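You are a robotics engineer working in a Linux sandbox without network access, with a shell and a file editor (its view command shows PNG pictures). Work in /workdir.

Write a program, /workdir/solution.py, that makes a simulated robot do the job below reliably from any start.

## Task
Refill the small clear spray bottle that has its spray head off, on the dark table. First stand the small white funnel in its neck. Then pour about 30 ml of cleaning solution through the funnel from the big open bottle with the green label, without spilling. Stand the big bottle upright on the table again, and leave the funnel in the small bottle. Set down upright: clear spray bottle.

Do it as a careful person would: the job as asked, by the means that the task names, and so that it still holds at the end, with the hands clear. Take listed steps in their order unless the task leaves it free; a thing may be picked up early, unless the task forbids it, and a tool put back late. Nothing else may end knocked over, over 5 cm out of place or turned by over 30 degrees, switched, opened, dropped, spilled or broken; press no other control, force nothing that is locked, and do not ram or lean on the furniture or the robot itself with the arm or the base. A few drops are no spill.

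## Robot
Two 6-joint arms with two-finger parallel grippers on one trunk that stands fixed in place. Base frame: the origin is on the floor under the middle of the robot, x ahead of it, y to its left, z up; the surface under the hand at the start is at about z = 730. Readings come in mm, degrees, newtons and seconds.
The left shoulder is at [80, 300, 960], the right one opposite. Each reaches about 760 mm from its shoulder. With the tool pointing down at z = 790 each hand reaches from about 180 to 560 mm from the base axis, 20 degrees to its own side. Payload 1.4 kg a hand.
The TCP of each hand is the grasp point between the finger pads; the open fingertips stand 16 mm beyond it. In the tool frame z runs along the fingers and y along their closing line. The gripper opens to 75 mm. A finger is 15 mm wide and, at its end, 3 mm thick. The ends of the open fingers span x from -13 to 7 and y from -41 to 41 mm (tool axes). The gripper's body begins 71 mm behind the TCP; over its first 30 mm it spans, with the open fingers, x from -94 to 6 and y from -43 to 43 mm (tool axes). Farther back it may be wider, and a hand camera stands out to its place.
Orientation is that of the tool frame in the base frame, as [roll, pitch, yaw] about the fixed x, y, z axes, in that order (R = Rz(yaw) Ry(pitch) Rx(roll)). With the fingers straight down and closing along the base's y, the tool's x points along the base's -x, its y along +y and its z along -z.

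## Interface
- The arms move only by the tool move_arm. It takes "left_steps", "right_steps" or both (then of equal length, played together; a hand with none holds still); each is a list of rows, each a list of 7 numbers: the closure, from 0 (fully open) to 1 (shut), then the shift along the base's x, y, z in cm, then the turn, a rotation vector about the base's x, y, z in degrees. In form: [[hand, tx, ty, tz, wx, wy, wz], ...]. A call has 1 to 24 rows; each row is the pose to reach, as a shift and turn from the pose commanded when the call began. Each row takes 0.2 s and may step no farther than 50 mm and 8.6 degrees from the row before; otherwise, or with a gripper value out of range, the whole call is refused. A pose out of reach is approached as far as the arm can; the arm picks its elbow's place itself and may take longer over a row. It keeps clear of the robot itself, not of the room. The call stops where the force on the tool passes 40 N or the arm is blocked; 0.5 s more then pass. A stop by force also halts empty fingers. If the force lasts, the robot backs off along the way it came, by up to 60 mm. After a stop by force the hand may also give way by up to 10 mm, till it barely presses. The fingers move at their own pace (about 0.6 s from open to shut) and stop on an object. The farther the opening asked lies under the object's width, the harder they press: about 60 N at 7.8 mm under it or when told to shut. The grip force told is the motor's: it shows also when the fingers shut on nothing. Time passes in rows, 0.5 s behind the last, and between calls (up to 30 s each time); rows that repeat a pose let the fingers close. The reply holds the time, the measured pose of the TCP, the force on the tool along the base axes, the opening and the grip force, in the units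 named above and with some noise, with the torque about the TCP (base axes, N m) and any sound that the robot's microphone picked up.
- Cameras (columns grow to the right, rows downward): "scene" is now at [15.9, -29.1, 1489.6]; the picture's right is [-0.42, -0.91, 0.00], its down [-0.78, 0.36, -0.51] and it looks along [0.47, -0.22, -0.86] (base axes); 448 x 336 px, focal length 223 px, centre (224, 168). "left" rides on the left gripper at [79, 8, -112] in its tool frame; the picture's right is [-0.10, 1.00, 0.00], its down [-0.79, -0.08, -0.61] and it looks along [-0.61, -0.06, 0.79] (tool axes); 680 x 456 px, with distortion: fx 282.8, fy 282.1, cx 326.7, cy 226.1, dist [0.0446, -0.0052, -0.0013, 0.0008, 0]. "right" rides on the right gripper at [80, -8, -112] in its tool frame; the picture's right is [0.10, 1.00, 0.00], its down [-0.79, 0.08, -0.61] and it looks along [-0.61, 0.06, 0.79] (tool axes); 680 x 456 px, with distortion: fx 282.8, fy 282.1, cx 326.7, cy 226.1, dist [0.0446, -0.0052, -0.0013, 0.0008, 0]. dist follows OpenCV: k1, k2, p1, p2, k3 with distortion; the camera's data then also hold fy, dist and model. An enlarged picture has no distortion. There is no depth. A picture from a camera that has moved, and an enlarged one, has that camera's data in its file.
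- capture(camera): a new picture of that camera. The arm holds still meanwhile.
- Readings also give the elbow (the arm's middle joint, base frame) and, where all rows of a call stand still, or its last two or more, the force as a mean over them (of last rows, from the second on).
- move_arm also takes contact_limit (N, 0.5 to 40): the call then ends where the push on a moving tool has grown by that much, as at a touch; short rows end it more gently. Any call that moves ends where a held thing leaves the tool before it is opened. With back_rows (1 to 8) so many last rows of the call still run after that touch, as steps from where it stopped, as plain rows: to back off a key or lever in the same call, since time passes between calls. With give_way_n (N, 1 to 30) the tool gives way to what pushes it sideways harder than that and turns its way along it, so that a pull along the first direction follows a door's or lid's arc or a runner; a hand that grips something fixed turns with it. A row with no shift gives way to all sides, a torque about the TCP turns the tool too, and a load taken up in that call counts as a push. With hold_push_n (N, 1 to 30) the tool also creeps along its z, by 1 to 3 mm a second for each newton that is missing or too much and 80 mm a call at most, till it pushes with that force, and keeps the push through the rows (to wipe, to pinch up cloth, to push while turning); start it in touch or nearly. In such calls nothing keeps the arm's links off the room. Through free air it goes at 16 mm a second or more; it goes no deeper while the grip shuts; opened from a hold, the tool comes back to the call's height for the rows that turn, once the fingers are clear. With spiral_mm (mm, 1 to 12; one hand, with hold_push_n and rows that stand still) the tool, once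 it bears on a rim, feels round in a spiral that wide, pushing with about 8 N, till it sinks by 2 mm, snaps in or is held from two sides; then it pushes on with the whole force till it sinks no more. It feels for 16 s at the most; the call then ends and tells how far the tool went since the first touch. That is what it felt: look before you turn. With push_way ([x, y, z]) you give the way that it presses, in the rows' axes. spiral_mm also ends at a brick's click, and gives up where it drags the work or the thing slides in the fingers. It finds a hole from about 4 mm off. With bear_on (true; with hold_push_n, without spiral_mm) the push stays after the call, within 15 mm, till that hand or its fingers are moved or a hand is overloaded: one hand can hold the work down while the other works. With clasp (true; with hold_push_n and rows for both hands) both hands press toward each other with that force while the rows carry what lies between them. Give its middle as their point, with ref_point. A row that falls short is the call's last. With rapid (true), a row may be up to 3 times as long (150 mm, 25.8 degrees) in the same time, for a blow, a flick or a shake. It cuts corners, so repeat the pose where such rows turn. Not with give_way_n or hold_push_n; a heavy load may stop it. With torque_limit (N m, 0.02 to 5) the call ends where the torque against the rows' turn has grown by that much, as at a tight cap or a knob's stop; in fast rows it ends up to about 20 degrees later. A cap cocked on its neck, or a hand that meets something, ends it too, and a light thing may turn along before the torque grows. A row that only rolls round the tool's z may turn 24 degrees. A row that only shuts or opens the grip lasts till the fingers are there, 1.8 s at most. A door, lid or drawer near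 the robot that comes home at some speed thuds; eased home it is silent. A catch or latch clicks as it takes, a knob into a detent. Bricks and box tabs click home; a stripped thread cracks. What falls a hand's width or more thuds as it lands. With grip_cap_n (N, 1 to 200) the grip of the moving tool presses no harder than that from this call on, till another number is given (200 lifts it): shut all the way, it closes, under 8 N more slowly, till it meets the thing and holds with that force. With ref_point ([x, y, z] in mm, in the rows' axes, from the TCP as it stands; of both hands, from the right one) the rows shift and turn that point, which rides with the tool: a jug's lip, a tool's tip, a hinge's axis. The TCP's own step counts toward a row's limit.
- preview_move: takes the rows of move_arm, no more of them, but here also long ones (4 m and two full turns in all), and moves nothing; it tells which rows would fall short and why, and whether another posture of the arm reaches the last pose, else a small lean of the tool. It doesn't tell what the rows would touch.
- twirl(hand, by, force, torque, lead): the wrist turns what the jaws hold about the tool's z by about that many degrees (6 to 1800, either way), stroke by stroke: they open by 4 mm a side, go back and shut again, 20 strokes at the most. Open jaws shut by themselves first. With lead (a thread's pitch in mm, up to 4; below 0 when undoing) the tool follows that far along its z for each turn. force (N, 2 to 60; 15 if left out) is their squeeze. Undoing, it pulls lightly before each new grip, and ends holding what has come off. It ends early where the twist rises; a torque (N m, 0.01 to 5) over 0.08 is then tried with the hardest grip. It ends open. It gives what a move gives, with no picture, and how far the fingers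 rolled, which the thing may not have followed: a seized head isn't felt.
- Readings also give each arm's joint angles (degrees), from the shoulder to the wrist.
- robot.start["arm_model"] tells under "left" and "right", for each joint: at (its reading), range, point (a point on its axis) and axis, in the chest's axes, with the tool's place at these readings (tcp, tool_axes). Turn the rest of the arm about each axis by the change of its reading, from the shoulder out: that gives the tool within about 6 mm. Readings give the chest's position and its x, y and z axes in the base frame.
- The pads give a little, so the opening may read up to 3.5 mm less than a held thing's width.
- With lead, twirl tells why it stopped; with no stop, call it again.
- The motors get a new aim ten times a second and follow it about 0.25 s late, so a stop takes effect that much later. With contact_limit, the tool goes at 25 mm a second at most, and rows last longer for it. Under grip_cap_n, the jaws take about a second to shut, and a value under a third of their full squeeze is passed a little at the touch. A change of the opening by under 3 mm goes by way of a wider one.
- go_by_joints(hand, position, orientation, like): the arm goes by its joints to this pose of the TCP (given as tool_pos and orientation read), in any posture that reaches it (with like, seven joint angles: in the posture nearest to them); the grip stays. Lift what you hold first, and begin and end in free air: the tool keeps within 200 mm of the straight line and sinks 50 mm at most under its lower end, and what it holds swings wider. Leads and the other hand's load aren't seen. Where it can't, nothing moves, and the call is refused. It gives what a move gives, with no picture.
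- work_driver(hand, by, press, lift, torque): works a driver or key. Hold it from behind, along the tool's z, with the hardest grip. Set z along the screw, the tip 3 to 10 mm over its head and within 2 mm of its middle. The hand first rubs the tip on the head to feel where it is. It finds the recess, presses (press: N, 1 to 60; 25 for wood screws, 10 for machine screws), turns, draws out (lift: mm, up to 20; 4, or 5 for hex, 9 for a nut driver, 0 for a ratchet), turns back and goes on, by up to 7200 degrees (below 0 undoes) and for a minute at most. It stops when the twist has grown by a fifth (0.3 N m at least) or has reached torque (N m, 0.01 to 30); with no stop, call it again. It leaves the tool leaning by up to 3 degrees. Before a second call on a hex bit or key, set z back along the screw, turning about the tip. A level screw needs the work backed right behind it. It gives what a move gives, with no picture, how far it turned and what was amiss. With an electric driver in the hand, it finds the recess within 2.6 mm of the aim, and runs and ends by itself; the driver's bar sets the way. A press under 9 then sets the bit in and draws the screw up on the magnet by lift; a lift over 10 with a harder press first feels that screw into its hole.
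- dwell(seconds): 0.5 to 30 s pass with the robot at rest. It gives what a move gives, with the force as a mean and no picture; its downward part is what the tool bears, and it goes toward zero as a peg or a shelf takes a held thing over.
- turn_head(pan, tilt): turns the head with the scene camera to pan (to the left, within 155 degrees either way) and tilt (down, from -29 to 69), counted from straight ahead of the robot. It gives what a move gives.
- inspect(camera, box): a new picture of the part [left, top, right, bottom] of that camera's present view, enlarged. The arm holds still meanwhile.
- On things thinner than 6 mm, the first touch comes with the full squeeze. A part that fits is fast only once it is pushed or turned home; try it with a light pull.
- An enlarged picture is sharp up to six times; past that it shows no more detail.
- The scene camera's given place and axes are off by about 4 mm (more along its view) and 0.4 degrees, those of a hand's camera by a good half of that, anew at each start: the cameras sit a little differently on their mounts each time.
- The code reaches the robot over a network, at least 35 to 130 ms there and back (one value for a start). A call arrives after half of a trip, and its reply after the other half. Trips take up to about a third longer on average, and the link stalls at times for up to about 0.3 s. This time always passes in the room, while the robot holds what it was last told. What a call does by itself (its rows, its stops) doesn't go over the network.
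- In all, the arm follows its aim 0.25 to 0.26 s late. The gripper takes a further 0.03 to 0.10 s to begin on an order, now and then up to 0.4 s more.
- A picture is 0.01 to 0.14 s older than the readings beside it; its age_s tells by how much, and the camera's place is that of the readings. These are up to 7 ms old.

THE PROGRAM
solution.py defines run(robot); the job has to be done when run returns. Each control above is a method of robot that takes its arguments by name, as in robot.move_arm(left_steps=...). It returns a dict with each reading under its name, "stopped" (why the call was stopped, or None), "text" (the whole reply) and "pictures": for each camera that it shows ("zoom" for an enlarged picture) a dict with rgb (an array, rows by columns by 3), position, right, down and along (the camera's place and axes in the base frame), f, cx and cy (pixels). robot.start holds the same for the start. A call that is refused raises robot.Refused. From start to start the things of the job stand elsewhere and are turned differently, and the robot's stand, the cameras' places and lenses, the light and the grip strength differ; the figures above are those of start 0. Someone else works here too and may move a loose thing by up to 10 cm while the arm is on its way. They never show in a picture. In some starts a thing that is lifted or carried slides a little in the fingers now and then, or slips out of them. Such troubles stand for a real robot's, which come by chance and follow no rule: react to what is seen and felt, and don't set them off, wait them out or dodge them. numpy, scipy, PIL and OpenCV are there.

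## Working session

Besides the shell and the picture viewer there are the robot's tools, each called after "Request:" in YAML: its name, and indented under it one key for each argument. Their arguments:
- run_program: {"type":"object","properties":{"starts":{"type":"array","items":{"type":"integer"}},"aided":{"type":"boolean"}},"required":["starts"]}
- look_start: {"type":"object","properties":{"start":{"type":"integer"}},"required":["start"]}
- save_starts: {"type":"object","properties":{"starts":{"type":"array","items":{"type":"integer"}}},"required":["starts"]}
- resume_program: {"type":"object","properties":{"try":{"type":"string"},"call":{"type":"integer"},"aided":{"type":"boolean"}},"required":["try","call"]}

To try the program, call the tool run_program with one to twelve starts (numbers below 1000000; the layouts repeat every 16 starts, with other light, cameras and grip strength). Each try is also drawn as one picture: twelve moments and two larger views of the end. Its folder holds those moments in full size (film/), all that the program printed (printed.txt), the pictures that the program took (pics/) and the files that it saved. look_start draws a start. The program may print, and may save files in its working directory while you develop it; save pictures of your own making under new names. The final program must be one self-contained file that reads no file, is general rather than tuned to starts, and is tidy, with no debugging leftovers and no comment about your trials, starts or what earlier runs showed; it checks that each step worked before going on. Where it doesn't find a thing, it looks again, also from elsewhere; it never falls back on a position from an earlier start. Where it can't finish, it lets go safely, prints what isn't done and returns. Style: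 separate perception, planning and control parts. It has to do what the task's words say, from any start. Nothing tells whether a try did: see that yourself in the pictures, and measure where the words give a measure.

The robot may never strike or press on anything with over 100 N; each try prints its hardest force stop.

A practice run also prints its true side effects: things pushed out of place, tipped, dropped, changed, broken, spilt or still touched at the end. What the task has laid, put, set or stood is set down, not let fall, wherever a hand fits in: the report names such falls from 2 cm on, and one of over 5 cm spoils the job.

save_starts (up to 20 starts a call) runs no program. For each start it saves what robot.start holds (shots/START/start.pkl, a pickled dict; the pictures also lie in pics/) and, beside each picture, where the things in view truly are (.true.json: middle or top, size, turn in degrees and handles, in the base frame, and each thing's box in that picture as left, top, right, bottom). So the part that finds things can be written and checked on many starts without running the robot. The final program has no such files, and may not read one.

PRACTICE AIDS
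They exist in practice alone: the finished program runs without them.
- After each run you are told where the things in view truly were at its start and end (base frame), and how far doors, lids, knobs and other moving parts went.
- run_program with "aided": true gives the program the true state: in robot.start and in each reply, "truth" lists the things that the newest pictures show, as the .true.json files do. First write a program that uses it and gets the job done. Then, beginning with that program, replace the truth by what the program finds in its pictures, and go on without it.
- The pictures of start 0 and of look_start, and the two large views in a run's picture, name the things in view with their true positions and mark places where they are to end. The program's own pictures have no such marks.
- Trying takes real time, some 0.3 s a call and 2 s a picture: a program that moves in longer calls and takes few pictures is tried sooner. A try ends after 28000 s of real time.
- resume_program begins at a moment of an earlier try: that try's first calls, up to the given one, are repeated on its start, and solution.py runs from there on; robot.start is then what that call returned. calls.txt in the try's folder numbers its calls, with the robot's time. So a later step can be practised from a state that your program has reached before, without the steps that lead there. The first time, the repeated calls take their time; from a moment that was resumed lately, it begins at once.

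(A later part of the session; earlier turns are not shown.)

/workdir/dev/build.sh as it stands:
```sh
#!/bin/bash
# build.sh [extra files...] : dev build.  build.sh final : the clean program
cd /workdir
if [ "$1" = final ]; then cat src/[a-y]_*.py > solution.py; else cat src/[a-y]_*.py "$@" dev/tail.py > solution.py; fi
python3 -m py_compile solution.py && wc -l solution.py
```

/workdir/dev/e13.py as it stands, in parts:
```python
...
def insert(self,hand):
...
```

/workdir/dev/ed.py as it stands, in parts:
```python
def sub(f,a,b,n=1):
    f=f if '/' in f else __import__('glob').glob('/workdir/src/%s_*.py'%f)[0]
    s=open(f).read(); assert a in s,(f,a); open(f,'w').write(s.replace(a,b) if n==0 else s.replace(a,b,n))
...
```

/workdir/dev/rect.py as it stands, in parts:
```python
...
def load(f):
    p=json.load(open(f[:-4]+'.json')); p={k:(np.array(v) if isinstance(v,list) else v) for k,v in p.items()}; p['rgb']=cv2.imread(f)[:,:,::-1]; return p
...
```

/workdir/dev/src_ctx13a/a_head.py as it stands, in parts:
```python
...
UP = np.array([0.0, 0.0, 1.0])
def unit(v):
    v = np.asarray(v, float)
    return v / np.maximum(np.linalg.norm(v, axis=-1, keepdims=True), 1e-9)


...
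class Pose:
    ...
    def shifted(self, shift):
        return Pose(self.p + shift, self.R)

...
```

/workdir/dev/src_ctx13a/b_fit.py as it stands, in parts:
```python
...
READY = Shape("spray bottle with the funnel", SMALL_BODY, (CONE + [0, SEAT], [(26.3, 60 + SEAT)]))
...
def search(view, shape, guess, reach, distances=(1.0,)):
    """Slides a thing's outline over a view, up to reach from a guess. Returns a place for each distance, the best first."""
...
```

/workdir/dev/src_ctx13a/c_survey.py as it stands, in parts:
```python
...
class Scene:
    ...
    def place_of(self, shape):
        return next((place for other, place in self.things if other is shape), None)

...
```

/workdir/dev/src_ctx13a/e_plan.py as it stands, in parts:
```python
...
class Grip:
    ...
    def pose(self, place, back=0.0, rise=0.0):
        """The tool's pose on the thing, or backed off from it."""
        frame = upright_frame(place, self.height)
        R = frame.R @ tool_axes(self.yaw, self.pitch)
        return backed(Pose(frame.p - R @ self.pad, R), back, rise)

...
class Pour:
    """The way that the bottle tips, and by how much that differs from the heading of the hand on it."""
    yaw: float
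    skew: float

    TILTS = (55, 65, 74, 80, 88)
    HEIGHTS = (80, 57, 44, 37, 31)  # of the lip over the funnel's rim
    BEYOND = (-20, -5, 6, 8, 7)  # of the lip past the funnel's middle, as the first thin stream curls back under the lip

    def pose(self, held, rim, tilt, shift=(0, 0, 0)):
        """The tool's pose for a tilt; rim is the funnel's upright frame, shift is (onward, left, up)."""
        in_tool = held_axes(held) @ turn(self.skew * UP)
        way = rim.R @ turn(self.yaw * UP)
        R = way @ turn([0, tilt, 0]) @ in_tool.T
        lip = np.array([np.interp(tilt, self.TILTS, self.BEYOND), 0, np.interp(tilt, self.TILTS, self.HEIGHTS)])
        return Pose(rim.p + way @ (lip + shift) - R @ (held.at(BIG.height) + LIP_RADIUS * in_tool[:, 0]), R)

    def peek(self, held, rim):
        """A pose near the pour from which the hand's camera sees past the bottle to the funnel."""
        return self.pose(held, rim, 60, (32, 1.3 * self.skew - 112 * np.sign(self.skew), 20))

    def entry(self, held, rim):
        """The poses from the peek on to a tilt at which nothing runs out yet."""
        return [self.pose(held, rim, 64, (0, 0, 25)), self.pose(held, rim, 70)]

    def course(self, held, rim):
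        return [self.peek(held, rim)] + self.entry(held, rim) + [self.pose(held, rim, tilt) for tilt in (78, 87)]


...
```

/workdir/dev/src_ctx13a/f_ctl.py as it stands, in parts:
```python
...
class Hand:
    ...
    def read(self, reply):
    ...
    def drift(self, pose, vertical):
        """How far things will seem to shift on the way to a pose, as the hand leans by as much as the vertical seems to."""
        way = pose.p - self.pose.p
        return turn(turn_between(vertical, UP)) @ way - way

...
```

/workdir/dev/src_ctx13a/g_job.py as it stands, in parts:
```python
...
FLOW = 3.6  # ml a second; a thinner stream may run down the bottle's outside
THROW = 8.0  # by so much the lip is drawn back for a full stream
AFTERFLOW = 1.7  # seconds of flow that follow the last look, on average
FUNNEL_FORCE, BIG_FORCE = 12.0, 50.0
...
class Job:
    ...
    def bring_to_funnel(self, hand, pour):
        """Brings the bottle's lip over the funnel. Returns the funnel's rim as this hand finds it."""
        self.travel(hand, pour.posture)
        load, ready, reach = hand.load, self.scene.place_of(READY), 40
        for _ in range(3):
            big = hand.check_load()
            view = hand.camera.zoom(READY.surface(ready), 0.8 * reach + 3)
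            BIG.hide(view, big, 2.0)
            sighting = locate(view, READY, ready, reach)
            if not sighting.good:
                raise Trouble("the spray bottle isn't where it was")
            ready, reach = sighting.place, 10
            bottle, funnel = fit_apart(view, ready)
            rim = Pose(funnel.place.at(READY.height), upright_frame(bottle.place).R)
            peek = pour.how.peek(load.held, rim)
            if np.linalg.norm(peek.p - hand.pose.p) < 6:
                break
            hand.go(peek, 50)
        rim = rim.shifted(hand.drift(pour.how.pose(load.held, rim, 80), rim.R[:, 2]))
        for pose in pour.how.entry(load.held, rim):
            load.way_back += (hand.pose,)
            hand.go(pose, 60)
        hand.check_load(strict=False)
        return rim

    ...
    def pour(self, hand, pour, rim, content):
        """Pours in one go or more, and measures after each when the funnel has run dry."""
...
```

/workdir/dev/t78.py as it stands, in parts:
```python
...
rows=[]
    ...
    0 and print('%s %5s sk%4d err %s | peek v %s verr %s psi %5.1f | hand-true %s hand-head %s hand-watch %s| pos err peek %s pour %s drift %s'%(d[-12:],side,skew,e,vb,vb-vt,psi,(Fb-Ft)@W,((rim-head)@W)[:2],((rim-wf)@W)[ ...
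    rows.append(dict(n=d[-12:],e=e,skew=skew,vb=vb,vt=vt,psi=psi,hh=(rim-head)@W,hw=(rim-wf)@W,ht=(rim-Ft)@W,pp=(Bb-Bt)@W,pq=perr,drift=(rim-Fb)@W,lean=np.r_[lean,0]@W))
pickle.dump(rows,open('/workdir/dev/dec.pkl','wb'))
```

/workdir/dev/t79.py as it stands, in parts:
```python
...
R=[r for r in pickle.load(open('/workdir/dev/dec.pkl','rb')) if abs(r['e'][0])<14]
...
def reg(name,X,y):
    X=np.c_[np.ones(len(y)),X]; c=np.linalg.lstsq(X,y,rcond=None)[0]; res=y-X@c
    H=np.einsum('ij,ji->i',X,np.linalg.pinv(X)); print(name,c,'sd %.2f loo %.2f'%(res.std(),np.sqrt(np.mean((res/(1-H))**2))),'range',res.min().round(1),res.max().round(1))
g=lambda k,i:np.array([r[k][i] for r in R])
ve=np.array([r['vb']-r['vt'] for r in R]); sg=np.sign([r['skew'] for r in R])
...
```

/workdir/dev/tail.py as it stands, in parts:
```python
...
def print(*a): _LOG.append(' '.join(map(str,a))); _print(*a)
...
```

```bash
cd /workdir; sed -n 1,389p src/b_fit.py
```

```text
# ======================================================================================
# Perception
# ======================================================================================

class View:
    """An enlarged (and so undistorted) picture with its camera."""

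    def __init__(self, picture):
        self.rgb = np.asarray(picture["rgb"], np.float32)
        self.size = self.rgb.shape[1::-1]
        axes = np.array([picture["right"], picture["down"], picture["along"]], float).T
        self.frame = Pose(np.array(picture["position"], float), Rotation.from_matrix(axes).as_matrix())
        self.f = float(picture["f"])
        self.centre = np.array([picture["cx"], picture["cy"]], float) - 0.5
        self.hidden = np.zeros(self.rgb.shape[:2], np.uint8)
        self._tones = {}

    def project(self, points):
        local = self.frame.into(points)
        return self.centre + self.f * local[..., :2] / np.maximum(local[..., 2:], 1.0)

    def ray(self, pixels):
        flat = (np.asarray(pixels, float) - self.centre) / self.f
        return unit(np.concatenate([flat, np.ones_like(flat[..., :1])], -1) @ self.frame.R.T)

    def on_level(self, pixels, z):
        ray = self.ray(pixels)
        return self.frame.p + ray * ((z - self.frame.p[2]) / np.minimum(ray[..., 2:], -1e-3))

    def scale(self, point):
        """Pixels to the millimetre at a point."""
        return self.f / max(self.frame.into(point)[2], 1.0)

    def hide(self, points, margin=0.0):
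        """Marks the hull of some points as covered by something else."""
        local = self.frame.into(points)
        points = points[local[:, 2] > 15]
        if len(points) > 2:
            hull = cv2.convexHull(np.clip(self.project(points), -2e4, 2e4).astype(np.int32))
            cv2.fillConvexPoly(self.hidden, hull, 1)
            width = int(2 * margin * self.scale(points.mean(0)))
            if width > 0:
                cv2.polylines(self.hidden, [hull], True, 1, width)

    def hide_balls(self, centres, radii):
        for centre, radius in zip(centres, radii):
            way = centre - self.frame.p
            if self.frame.into(centre)[2] > radius + 15:
                self.hide(circle(centre, unit(way), radius, 16))

    def sees(self, pixels, border=2):
        inside = np.all((pixels >= border) & (pixels <= np.array(self.size) - 1 - border), -1)
        return inside & (sample(self.hidden, pixels, cv2.INTER_NEAREST) == 0)

    def tones(self, blur):
        """Log brightness and the green-to-red tint, in which the table is lowest."""
        if blur not in self._tones:
            logs = np.log(cv2.GaussianBlur(self.rgb, (0, 0), blur) + 12)
            self._tones[blur] = np.dstack([logs @ np.float32([0.25, 0.65, 0.1]), logs[..., 1] - logs[..., 0]])
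        return self._tones[blur]


def joined(tiles, overview):
    """One view from rows of views that lie edge to edge, each brought to the overview's exposure."""
    def exposed(tile):
        low, high = np.round(overview.project(tile.frame.p + tile.ray([(0, 0), tile.size]) * 1000)).astype(int).clip(0)
        return tile.rgb * np.median(overview.rgb[low[1]:high[1], low[0]:high[0]] + 1, (0, 1)) / np.median(tile.rgb + 1, (0, 1))

    view = tiles[0][0]
    view.rgb = np.vstack([np.hstack([exposed(tile) for tile in row]) for row in tiles]).astype(np.float32)
    view.size, view.hidden = view.rgb.shape[1::-1], np.zeros(view.rgb.shape[:2], np.uint8)
    return view


def sample(image, pixels, method=cv2.INTER_LINEAR):
    """Values of an image at an array of pixel places."""
    flat = np.asarray(pixels, np.float32).reshape(-1, 2)
    padded = np.pad(flat, ((0, 1024 - len(flat) % 1024), (0, 0))).reshape(-1, 1024, 2)
    values = cv2.remap(image, padded, None, method, borderMode=cv2.BORDER_REPLICATE)
    return values.reshape(-1, *image.shape[2:])[:len(flat)].reshape(np.shape(pixels)[:-1] + image.shape[2:])


def circle(centre, axis, radius, count):
    first, second = across(axis)
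    angles = np.linspace(0, 2 * np.pi, count, endpoint=False)[:, None]
    return centre + radius * (np.cos(angles) * first + np.sin(angles) * second)


def bottle_profile(radius, heel, shoulder, neck_radius, neck_foot):
    """(radius, height) along a bottle's body: round heel, straight wall, round shoulder."""
    angles = np.radians(np.linspace(0, 90, 9))
    foot = np.c_[radius - heel + heel * np.sin(angles), heel - heel * np.cos(angles)][::2]
    top = np.c_[neck_radius + (radius - neck_radius) * np.cos(angles), shoulder + (neck_foot - shoulder) * np.sin(angles)]
    return np.vstack([foot, top])


class Shape:
    """A round thing as convex parts from its foot up; seen from above, a part hides those below it.

    A part is a profile of (radius, height) and the rings that show on it from above.
    A ring with a radius below zero is lighter outside than inside. Edges below the lowest height are left out.
    """

    def __init__(self, name, *parts, lowest=-1.0):
        self.name, self.lowest = name, lowest
        self.parts = [(np.array(profile, float), rings) for profile, rings in parts]
        self.profile = np.vstack([profile for profile, _ in self.parts])
        self.radius, self.height = self.profile.max(0)

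    def width(self, height):
        return 2 * np.interp(height, self.profile[:, 1], self.profile[:, 0])

    def surface(self, place, profile=None, count=12):
        profile = self.profile if profile is None else np.asarray(profile, float)
        spokes = circle(0, place.axis, 1, count)
        return (place.foot + profile[:, None, :1] * spokes + profile[:, None, 1:] * place.axis).reshape(-1, 3)

    def loop(self, view, place, profile):
        """The closed border of a convex piece in a view, as points and as pixels."""
        points = self.surface(place, profile, 72)
        pixels = view.project(points)
        hull = cv2.convexHull(pixels.astype(np.float32), returnPoints=False)[:, 0]
        return points[np.r_[hull, hull[0]]], pixels[np.r_[hull, hull[0]]]

    def outline(self, view, place, count=160):
        """Points of the edges that the thing shows in a view, with their outward normals there."""
        borders = [self.loop(view, place, profile) for profile, _ in self.parts]
        loops = [(index, None, *border) for index, border in enumerate(borders)]
        loops += [(index, ring, *self.loop(view, place, [ring])) for index, (_, rings) in enumerate(self.parts)
                  for ring in rings if (view.frame.p - place.foot) @ place.axis > ring[1]]
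        step = sum(np.linalg.norm(np.diff(loop[3], axis=0), axis=1).sum() for loop in loops) / count
        margin = 0.5 * view.scale(place.foot)
        all_points, all_normals = [], []
        for index, ring, points, pixels in loops:
            sides = np.diff(pixels, axis=0)
            run = np.r_[0, np.cumsum(np.linalg.norm(sides, axis=1))]
            marks = np.arange(0, run[-1], max(step, 1e-3))
            side = np.searchsorted(run, marks, "right") - 1
            part = ((marks - run[side]) / np.maximum(run[side + 1] - run[side], 1e-9))[:, None]
            spots = points[side] * (1 - part) + points[side + 1] * part
            normals = unit(sides[side][:, ::-1] * [1, -1]) * (np.sign(ring[0]) if ring else 1)
            keep = np.abs(depth_inside(borders[index][1], view.project(spots))) > (margin if ring else -1)
            keep &= (spots - place.foot) @ place.axis > self.lowest
            for _, border in borders[index + 1:]:
                keep &= depth_inside(border, view.project(spots)) < -margin
            all_points.append(spots[keep])
            all_normals.append(normals[keep])
        return np.vstack(all_points), np.vstack(all_normals)

    def hide(self, view, place, margin=1.0):
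        for profile, _ in self.parts:
            view.hide(self.surface(place, profile, 24), margin)


def hide_nearer(view, things, place):
    """Marks as covered those of some (shape, place) that are nearer to the camera than a place."""
    for shape, other in things:
        if np.linalg.norm(other.foot - view.frame.p) < np.linalg.norm(place.foot - view.frame.p):
            shape.hide(view, other, 2.0)


def depth_inside(border, points):
    """How far flat points lie inside a closed convex border (below zero outside)."""
    normals = unit(np.diff(border, axis=0)[:, ::-1] * [1, -1])
    return np.min(np.sum(border[:-1] * normals, 1) - points @ normals.T, axis=-1)


SEAT = 68.0  # height of the funnel's tip in the spray bottle
SMALL_BODY = (bottle_profile(19.15, 5, 68, 8.7, 80), [(18.2, 1.2), (-14.9, 1.0)])
CONE = np.array([(5.8, 24), (25.7, 53.2), (26.15, 60)])

FUNNEL = Shape("funnel", ([(5.2, 0), (5.8, 24)], []), (CONE, [(26.3, 60)]))
SMALL = Shape("spray bottle", SMALL_BODY, ([(9.9, 80.7), (9.1, 91.5), (8.7, 94)], []))
READY = Shape("spray bottle with the funnel", SMALL_BODY, (CONE + [0, SEAT], [(26.3, 60 + SEAT)]))
READY_BOTTLE, READY_FUNNEL = Shape("bottle's body", READY.parts[0]), Shape("funnel's cone", READY.parts[1])
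FILLED_BOTTLE = Shape("filled bottle's body", (SMALL_BODY[0], []))  # liquid hides the rings of the foot
BIG = Shape("solution bottle", (bottle_profile(32, 5.7, 118.2, 10.5, 139.5), []), ([(11.9, 140.5), (11, 153), (10.35, 155.5)], []))
BIG_SIDES = Shape("solution bottle's sides", *BIG.parts, lowest=5.0)  # the foot is easily taken for the liquid's edge
LABEL = (15.5, 66.5)  # between these heights the solution bottle is green
CAPPED = Shape("capped bottle", (bottle_profile(16, 3, 69, 8.5, 78), [(15, 1.5)]), ([(10.5, 80), (10.5, 93), (5.5, 113)], []))


class Fingertips:
    """The outer edges of both fingers as the hand's own camera sees them, to be fitted like a shape."""

    name, height = "fingertips", 0.0
    EDGE = [(1.7, 16.0), (2.7, 14.6), (3.5, 11.8), (5.0, 3.2), (7.4, -10.0)]

    def __init__(self, tool, opening):
        edge = np.array(self.EDGE)
        marks = np.interp(np.arange(30), [0, 4, 8, 18, 29], np.arange(5))
        y, z = (np.interp(marks, np.arange(5), column) for column in edge.T)
        self.points = np.vstack([tool.out(np.c_[np.full(30, 5.0), side * (opening / 2 + y), z]) for side in (-1, 1)])
        self.place = Place(self.points.mean(0), UP)

    def outline(self, view, place, count=None):
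        points = self.points + place.foot - self.place.foot
        edges = view.project(points).reshape(2, -1, 2)
        normals = unit(np.gradient(edges, axis=1)[..., ::-1] * [1, -1])
        inward = np.sign(np.sum(normals[:, -1] * (edges[::-1, -1] - edges[:, -1]), 1))
        return points, (normals * inward[:, None, None]).reshape(-1, 2)


def edge_strength(tones, slope, blur):
    """How much a change of tones, per pixel outward, looks like a thing's border: 0 to 1.

    The things are lighter than the table and darker than the walls.
    """
    bright, tint = -slope[..., 0] * blur, -slope[..., 1] * blur
    step = np.maximum(bright, -bright * np.clip(2 * tones[..., 0] - 8.9, 0.5, 1.2)) + 1.5 * np.clip(tint, -0.005, 0.03)
    step = np.maximum(step, 0)
    return step ** 2 / (step ** 2 + 0.045 ** 2), step


EDGE_WAYS = np.array([heading(yaw)[:2] for yaw in range(0, 360, 20)], np.float32)
UNSEEN = 0.3


def edge_maps(view, shrink, spread):
    """For each way that a border may face, how much each pixel of a shrunk view looks like one."""
    tones = cv2.resize(view.tones(0.8 / shrink), None, fx=shrink, fy=shrink, interpolation=cv2.INTER_AREA)
    slopes = np.stack(np.gradient(tones, axis=(1, 0)), -1)
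    free = cv2.resize(view.hidden, tones.shape[1::-1], interpolation=cv2.INTER_NEAREST) == 0
    maps = [cv2.dilate(edge_strength(tones, slopes @ way, 1.0)[0], np.ones((spread, spread))) for way in EDGE_WAYS]
    return np.where(free, maps, np.float32(UNSEEN))


def search(view, shape, guess, reach, distances=(1.0,)):
    """Slides a thing's outline over a view, up to reach from a guess. Returns a place for each distance, the best first."""
    middle = guess.at(shape.height / 2)
    shrink = min(1.0, 1.1 / view.scale(middle))
    span = int(reach * view.scale(middle) * shrink) + 1
    maps = np.pad(edge_maps(view, shrink, 2), ((0, 0), (2 * span,) * 2, (2 * span,) * 2), constant_values=UNSEEN)
    found = []
    for distance in distances:
        place = Place(guess.foot + (distance - 1) * (middle - view.frame.p), guess.axis)
        points, normals = shape.outline(view, place, 110)
        pixels = np.round((view.project(points) + 0.5) * shrink).astype(int) + span
        total = np.zeros((2 * span + 1, 2 * span + 1), np.float32)
        for (u, v), way in zip(pixels, np.argmax(normals @ EDGE_WAYS.T, 1)):
            window = maps[way, max(v, 0):v + 2 * span + 1, max(u, 0):u + 2 * span + 1]
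            total += window if window.shape == total.shape and min(u, v) >= 0 else UNSEEN
        v, u = np.unravel_index(np.argmax(total), total.shape)
        shift = np.array([u - span, v - span, 0]) / shrink / view.scale(place.at(shape.height / 2))
        found.append((total[v, u] / len(points), Place(place.foot + view.frame.R @ shift, guess.axis)))
    return [place for _, place in sorted(found, key=lambda pair: -pair[0])]


@dataclass
class Sighting:
    """A fitted place, the share of the outline in sight and the share of that found as edges."""
    place: Place
    seen: float
    match: float

    @property
    def good(self):
        return self.seen > 0.25 and self.match > 0.5

    def will_do(self, shape):
        """Good enough for a thing whose place is nearly known; the solution bottle's clear top hardly shows."""
        return self.seen > 0.25 and self.match > (0.38 if shape is BIG else 0.5)

    @property
    def weight(self):
        """The match, marked down where much is hidden."""
        return self.match * min(self.seen + 0.3, 1)


def locate(view, shape, guess, reach, lean=4.0):
    """Finds a thing that lies within reach of a guess and leans from it by about so much at most."""
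    count = int(reach / np.linalg.norm(guess.at(shape.height / 2) - view.frame.p) / 0.035)
    first, *others = search(view, shape, guess, reach, 1 + 0.03 * np.arange(-count, count + 1))
    sightings = []
    for start, loose in ((first, 2.0), (first, 5.0), (guess, 4.0), *((other, 4.0) for other in others)):
        if len(sightings) < 3 or max(sighting.match for sighting in sightings) < 0.75:
            sightings.append(fit(view, shape, start, guess, max(reach / 2, 5), lean, loose))
    return judged(view, shape, max(sightings, key=lambda sighting: sighting.match))


def fit_apart(view, ready):
    """Sightings of the spray bottle and of the funnel, which may lean in its neck, from their common place."""
    hidden, view.hidden = view.hidden, view.hidden.copy()
    funnel = fit(view, READY_FUNNEL, ready, ready, 3, 5, loose=3.0)
    READY_FUNNEL.hide(view, funnel.place)
    bottle = fit(view, READY_BOTTLE, ready, ready, 3, 2, loose=1.5)
    if bottle.match < 0.75:
        bottle = fit(view, FILLED_BOTTLE, ready, ready, 3, 2, loose=1.5)
    view.hidden = hidden
    return bottle, funnel


def label_slide(view, place):
    """How far along its axis the solution bottle's green label shows from where a place has it."""
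    heights = np.arange(LABEL[0] - 30, LABEL[1] + 30, 0.5)
    near = unit(np.cross(np.cross(place.axis, view.frame.p - place.foot), place.axis))
    spokes = turn(np.arange(-66, 67, 2)[:, None] * place.axis) @ near
    pixels = view.project(place.foot + BIG.radius * spokes + heights[:, None, None] * place.axis)
    tint, seen = view.tones(0.8)[..., 1], view.sees(pixels)
    green = seen & (sample(tint, pixels) > np.percentile(tint[::8, ::8], 40) + 0.16)
    columns = green.mean(0) > 0.08
    if columns.sum() < 3:
        return 0.0
    votes = np.minimum(green[:, columns].sum(1), 2) - 0.7 * (seen[:, columns].mean(1) > 0.7)
    slides = np.arange(-30, 30.1, 0.5)
    return slides[np.argmax(np.convolve(votes, np.ones(int(2 * np.ptp(LABEL))), "valid") - 0.04 * np.abs(slides))]


def fit_held(view, shape, guess, shift_sd, tilt_sd, loose):
    """A sighting of a thing in the fingers. There the solution bottle's ends hardly show, but its label does."""
    if shape is not BIG:
        return fit(view, shape, guess, guess, shift_sd, tilt_sd, loose)
    for _ in range(2):
        sighting = fit(view, BIG_SIDES, guess, guess, shift_sd, tilt_sd, loose)
        slide = label_slide(view, sighting.place)
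        guess = Place(sighting.place.at(slide), sighting.place.axis)
        if abs(slide) < 3:
            break
    return replace(sighting, place=guess)


def likeliest_hold(sightings, before, pads):
    """The best of some sightings of a held thing, which turns between the pads sooner than it shifts across them."""
    def score(sighting):
        shift = sighting.place.at((pads - before.foot) @ before.axis) - before.foot
        in_sight = min(sighting.seen / max(sightings[0].seen, 1e-3), 1)
        return sighting.match * in_sight - 0.025 * np.linalg.norm(np.cross(shift, before.axis))

    return max(sightings, key=score)


def judged(view, shape, sighting):
    """A sighting whose match allows for a funnel that leans in the neck, but not for one that is missing."""
    if shape is not READY:
        return sighting
    bottle, funnel = fit_apart(view, sighting.place)
    match = max(sighting.match, (bottle.match + funnel.match) / 2)
    return replace(sighting, match=min(match, funnel.match + 0.2) if funnel.seen > 0.25 else match)


def fit(view, shape, start, prior, shift_sd, tilt_sd, loose=2.5):
    """Moves a thing's outline from start onto the edges of a view, held weakly to a prior place."""
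    place = start
    stiffness = 1 / np.r_[np.broadcast_to(shift_sd, 3), np.radians([tilt_sd] * 3)] ** 2
    scale = view.scale(start.at(shape.height / 2))
    seen = match = 0.0
    for width in np.r_[np.geomspace(max(loose * scale, 1.5), 1.0, 9), 0.8, 0.8]:
        points, normals = shape.outline(view, place)
        pixels = view.project(points)
        keep = view.sees(pixels)
        seen = keep.mean()
        if keep.sum() < 15:
            return Sighting(place, seen, 0.0)
        points, normals, pixels = points[keep], normals[keep], pixels[keep]
        offsets, strength = edges_along(view, pixels, normals, width)
        likely = strength * np.exp(-0.5 * (offsets / width) ** 2)
        chosen = np.argmax(likely, 1)[:, None]
        miss = np.take_along_axis(offsets, chosen, 1)[:, 0]
        weight = np.take_along_axis(likely, chosen, 1)[:, 0]
        match = float(np.mean(np.max(np.minimum(2 * strength, 1) * (np.abs(offsets) < max(1.0, 0.35 * scale)), 1)))
        local = view.frame.into(points)
        pull = np.c_[normals, -np.sum(normals * local[:, :2], 1) / local[:, 2]] * (view.f / local[:, 2:])
        pull = pull @ view.frame.R.T
        middle = place.at(shape.height / 2)
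        jacobian = np.c_[pull, np.cross(points - middle, pull)]
        weight = weight / (1.5 * width) ** 2
        back = np.r_[prior.at(shape.height / 2) - middle, np.cross(place.axis, prior.axis)]
        step = np.linalg.solve((jacobian.T * weight) @ jacobian + np.diag(stiffness),
                               jacobian.T @ (weight * miss) + stiffness * back)
        axis = turn(np.degrees(step[3:])) @ place.axis
        place = Place(middle + step[:3] - axis * shape.height / 2, axis)
    return Sighting(place, float(seen), match)


def edges_along(view, pixels, normals, width):
    """Edges on lines through pixels along normals: their offsets and strengths (0 between edges)."""
    blur = 0.8 if width < 3 else 1.6
    steps = np.arange(-np.ceil(2.5 * width) - 2, np.ceil(2.5 * width) + 3)
    sideways = normals[:, ::-1] * [1, -1]
    lines = pixels[:, None] + steps[:, None] * normals[:, None]
    tones = sum(sample(view.tones(blur), lines + side * sideways[:, None]) for side in (-1.5, 0, 1.5)) / 3
    strength, step = edge_strength(tones, np.gradient(tones, axis=1), blur + 0.4)
    step = step * np.exp(tones[..., 0])
    before, here, after = step[:, :-2], step[:, 1:-1], step[:, 2:]
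    peak = (here >= before) & (here > after) & view.sees(lines[:, 1:-1], 0)
    offsets = steps[1:-1] + np.clip(0.5 * (before - after) / np.minimum(before - 2 * here + after, -1e-9), -0.5, 0.5)
    return offsets, strength[:, 1:-1] * peak
```

```bash
cd /workdir; python3 - <<'EOF'
s=open('dev/t78.py').read()
s=s.replace("    rows.append(dict(","""    hs=[re.search(r'\\] t([\\d.]+) B.* t(\\d+)',l) for l in T[ri-1:k] if ' held [' in l]; dt=np.mean([float(m.group(1))-float(m.group(2)) for m in hs])
    m=re.search(r'\\] t([\\d.]+) B.* t(\\d+)',hl); dtp=float(m.group(1))-float(m.group(2))
    ax=f['axis']; w=unit(ax*[1,1,0]); t=np.radians(B['tilt']); lip=c+78*(np.sin(t)*w+np.cos(t)*UP)+10.4*(np.cos(t)*w-np.sin(t)*UP)
    rows.append(dict(lip=lip@W,dt=dt,dtp=dtp,cam=(cam-Fb)@W,cone=np.degrees(cone['axis'])@W,ftilt=F['tilt'],""")
open('dev/t78.py','w').write(s)
EOF
python3 dev/t78.py '03[5-9]*' '04[034]*'; cat >> dev/t79.py <<'EOF'
print()
dt=np.array([r['dt'] for r in R]); dtp=np.array([r['dtp'] for r in R]); la=g('lean',0)
reg('dt~lean',la,dt); reg('dtp~lean',la,dtp); reg('lean~dt',dt,la)
nom=np.array([-7 if r['n'].strip('/')[:3]<'038' else 0 if r['n'][:3]<'040' else 8 for r in R]); y=g('lip',0)-nom
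print('lip-nominal mean %.1f sd %.1f'%(y.mean(),y.std()))
for nm,X in (('lean',la),('dt',dt),('hh',g('hh',0)),('lean,hh',np.c_[la,g('hh',0)]),('lean,hh,hw',np.c_[la,g('hh',0),g('hw',0)]),('lean,leanL*sg,hh',np.c_[la,g('lean',1)*sg,g('hh',0)])): reg('lip~'+nm,X,y)
reg('verr~dt',dt,ve[:,0]); reg('verr up~lean',np.c_[la,g('lean',1)*g('vt',1)/57.3],ve[:,2])
print('cam',np.array([r['cam'] for r in R])[::6])
u=g('lip',2); print('up',u[nom==8].mean(),u[nom==8].std())
EOF
python3 dev/t79.py | tail -24
```

```text
-0.1356986282218446
left hand-head [0.86 0.35] sd 2.80 loo 2.92 range -5.8 5.2

dt~lean [-0.33  0.98] sd 1.21 loo 1.27 range -5.1 1.4
dtp~lean [-0.35  1.08] sd 1.03 loo 1.09 range -2.1 3.5
lean~dt [0.41 0.63] sd 0.97 loo 1.03 range -1.7 3.7
lip-nominal mean -1.2 sd 3.7
lip~lean [-0.74 -0.91] sd 3.38 loo 3.51 range -7.4 9.2
lip~dt [-1.15 -0.32] sd 3.61 loo 3.76 range -8.9 9.2
lip~hh [-1.79  0.32] sd 2.99 loo 3.11 range -6.7 6.8
lip~lean,hh [-1.35 -0.8   0.3 ] sd 2.72 loo 2.93 range -6.8 5.0
lip~lean,hh,hw [-1.33 -0.67  0.29  0.04] sd 2.66 loo 2.99 range -5.3 4.9
lip~lean,leanL*sg,hh [-0.92 -0.94 -0.41  0.25] sd 2.62 loo 2.89 range -7.5 4.4
verr~dt [-0.89 -1.25] sd 3.36 loo 3.51 range -10.0 6.6
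verr up~lean [-1.17 -0.77 -1.05] sd 1.33 loo 1.46 range -3.1 4.5
cam [[-137.31   49.33  162.26]
 [-151.94    7.2   138.69]
 [-122.64   46.95  168.42]
 [-127.99   46.42  162.15]
 [-126.26    0.6   157.58]
 [-131.69    4.77  151.67]
 [-110.98   40.83  173.29]
 [-128.3    10.81  138.09]]
up 37.39515358273916 2.440929834156131
```

```bash
cd /workdir; cat dev/ed.py; python3 - <<'EOF'
import sys; sys.path.insert(0,'dev')
from ed import *
sub('g',"THROW = 8.0  # by so much the lip is drawn back for a full stream\n","THROW = 10.0  # by so much the lip is drawn back for a full stream\nHEAD_SHARE = 0.3  # of the funnel's place for the pour, since a hand's camera points a little off\n")
sub('g',"""        rim = rim.shifted(hand.drift(pour.how.pose(load.held, rim, 80), rim.R[:, 2]))
""","""        rim = rim.shifted(hand.drift(pour.how.pose(load.held, rim, 80), rim.R[:, 2]))
        rim = rim.shifted(HEAD_SHARE * np.clip(self.scene.place_of(READY).foot - rim.p, -18, 18) * [1, 1, 0])
""")
sub('e',"BEYOND = (-20, -5, 6, 8, 7)","BEYOND = (-20, -5, 5, 6.5, 6)")
EOF
grep -n "HEAD_SHARE\|BEYOND =" src/*; dev/build.sh; (time python3 dev/t12.py) 2>&1 | tail -22 | cut -c1-250
```

```text
def sub(f,a,b,n=1):
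    f=f if '/' in f else __import__('glob').glob('/workdir/src/%s_*.py'%f)[0]
    s=open(f).read(); assert a in s,(f,a); open(f,'w').write(s.replace(a,b) if n==0 else s.replace(a,b,n))
def cut(f,a,b,new):
    f=f if '/' in f else __import__('glob').glob('/workdir/src/%s_*.py'%f)[0]
    s=open(f).read(); i=s.index(a); j=s.index(b,i) if b else len(s); open(f,'w').write(s[:i]+new+s[j:])
src/e_plan.py:319:    BEYOND = (-20, -5, 5, 6.5, 6)  # of the lip past the funnel's middle, as the first thin stream curls back under the lip
src/g_job.py:10:HEAD_SHARE = 0.3  # of the funnel's place for the pour, since a hand's camera points a little off
src/g_job.py:341:        rim = rim.shifted(HEAD_SHARE * np.clip(self.scene.place_of(READY).foot - rim.p, -18, 18) * [1, 1, 0])
2191 solution.py
0 right 27(y30 p70 h57) 28(y45) | right 24(y-15 p33 h74) 24(y-60 k-15) L28 az75 el20 d420 1s 6s
1 right 27(y45 p70 h57) 28(y15) | right 20(y25 p25 h100) 26(y-90 k-15) L23 az135 el28 d420 1s 4s
2 right 27(y60 p70 h57) 28(y30) | right 12(y0 p17 h108) 25(y0 k-15) L29 az75 el20 d420 1s 2s
3 right 25(y60 p55 h57) 28(y45) | left 21(y5 p25 h78) 27(y15 k28) L22 az-120 el36 d420 1s 4s
4 right 27(y45 p70 h57) 28(y0) | right 11(y5 p17 h108) 25(y-45 k-15) L23 az90 el20 d420 1s 2s
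5 right 25(y15 p80 h57) 21(y75) | right 19(y-45 p25 h78) 24(y-30 k-28) L2 az120 el20 d420 1s 4s
6 right 24(y60 p80 h57) 27(y0) | right 20(y10 p33 h100) 18(y90 k15) L27 az90 el28 d420 1s 4s
7 right 27(y75 p70 h57) 28(y30) | right 25(y25 p33 h74) 24(y-15 k-15) L31 az90 el20 d420 1s 4s
8 right 27(y75 p70 h57) 28(y30) | right 26(y10 p33 h74) 24(y-30 k-15) L29 az75 el20 d420 1s 4s
9 SHIFT right 25(y-15 p120 h61) 25 (array([67.26, 58.15,  0.  ]), array([0., 0., 0.])) | right 21(y5 p25 h78) 27(y-30 k-28) L28 az90 el20 d420 5s 4s
10 right 26(y30 p62 h57) 28(y0) | right 18(y20 p25 h78) 27(y-45 k-28) L23 az90 el20 d420 1s 4s
11 right 23(y30 p48 h57) 28(y30) | right 2(y-20 p25 h100) 11(y90 k45) L31 az135 el20 d420 1s 2s
12 left 27(y-15 p70 h57) 27(y-15) | left 21(y0 p25 h78) 27(y30 k28) L31 az-120 el20 d420 1s 4s
14 right 27(y15 p70 h57) 28(y15) | right 20(y-20 p25 h78) 27(y-45 k-28) L26 az90 el20 d420 1s 4s
15 right 27(y15 p70 h57) 28(y-15) | right 20(y-20 p25 h78) 27(y-90 k-28) L11 az120 el20 d520 1s 4s

real	1m11.599s
user	1m3.019s
sys	0m8.448s
```

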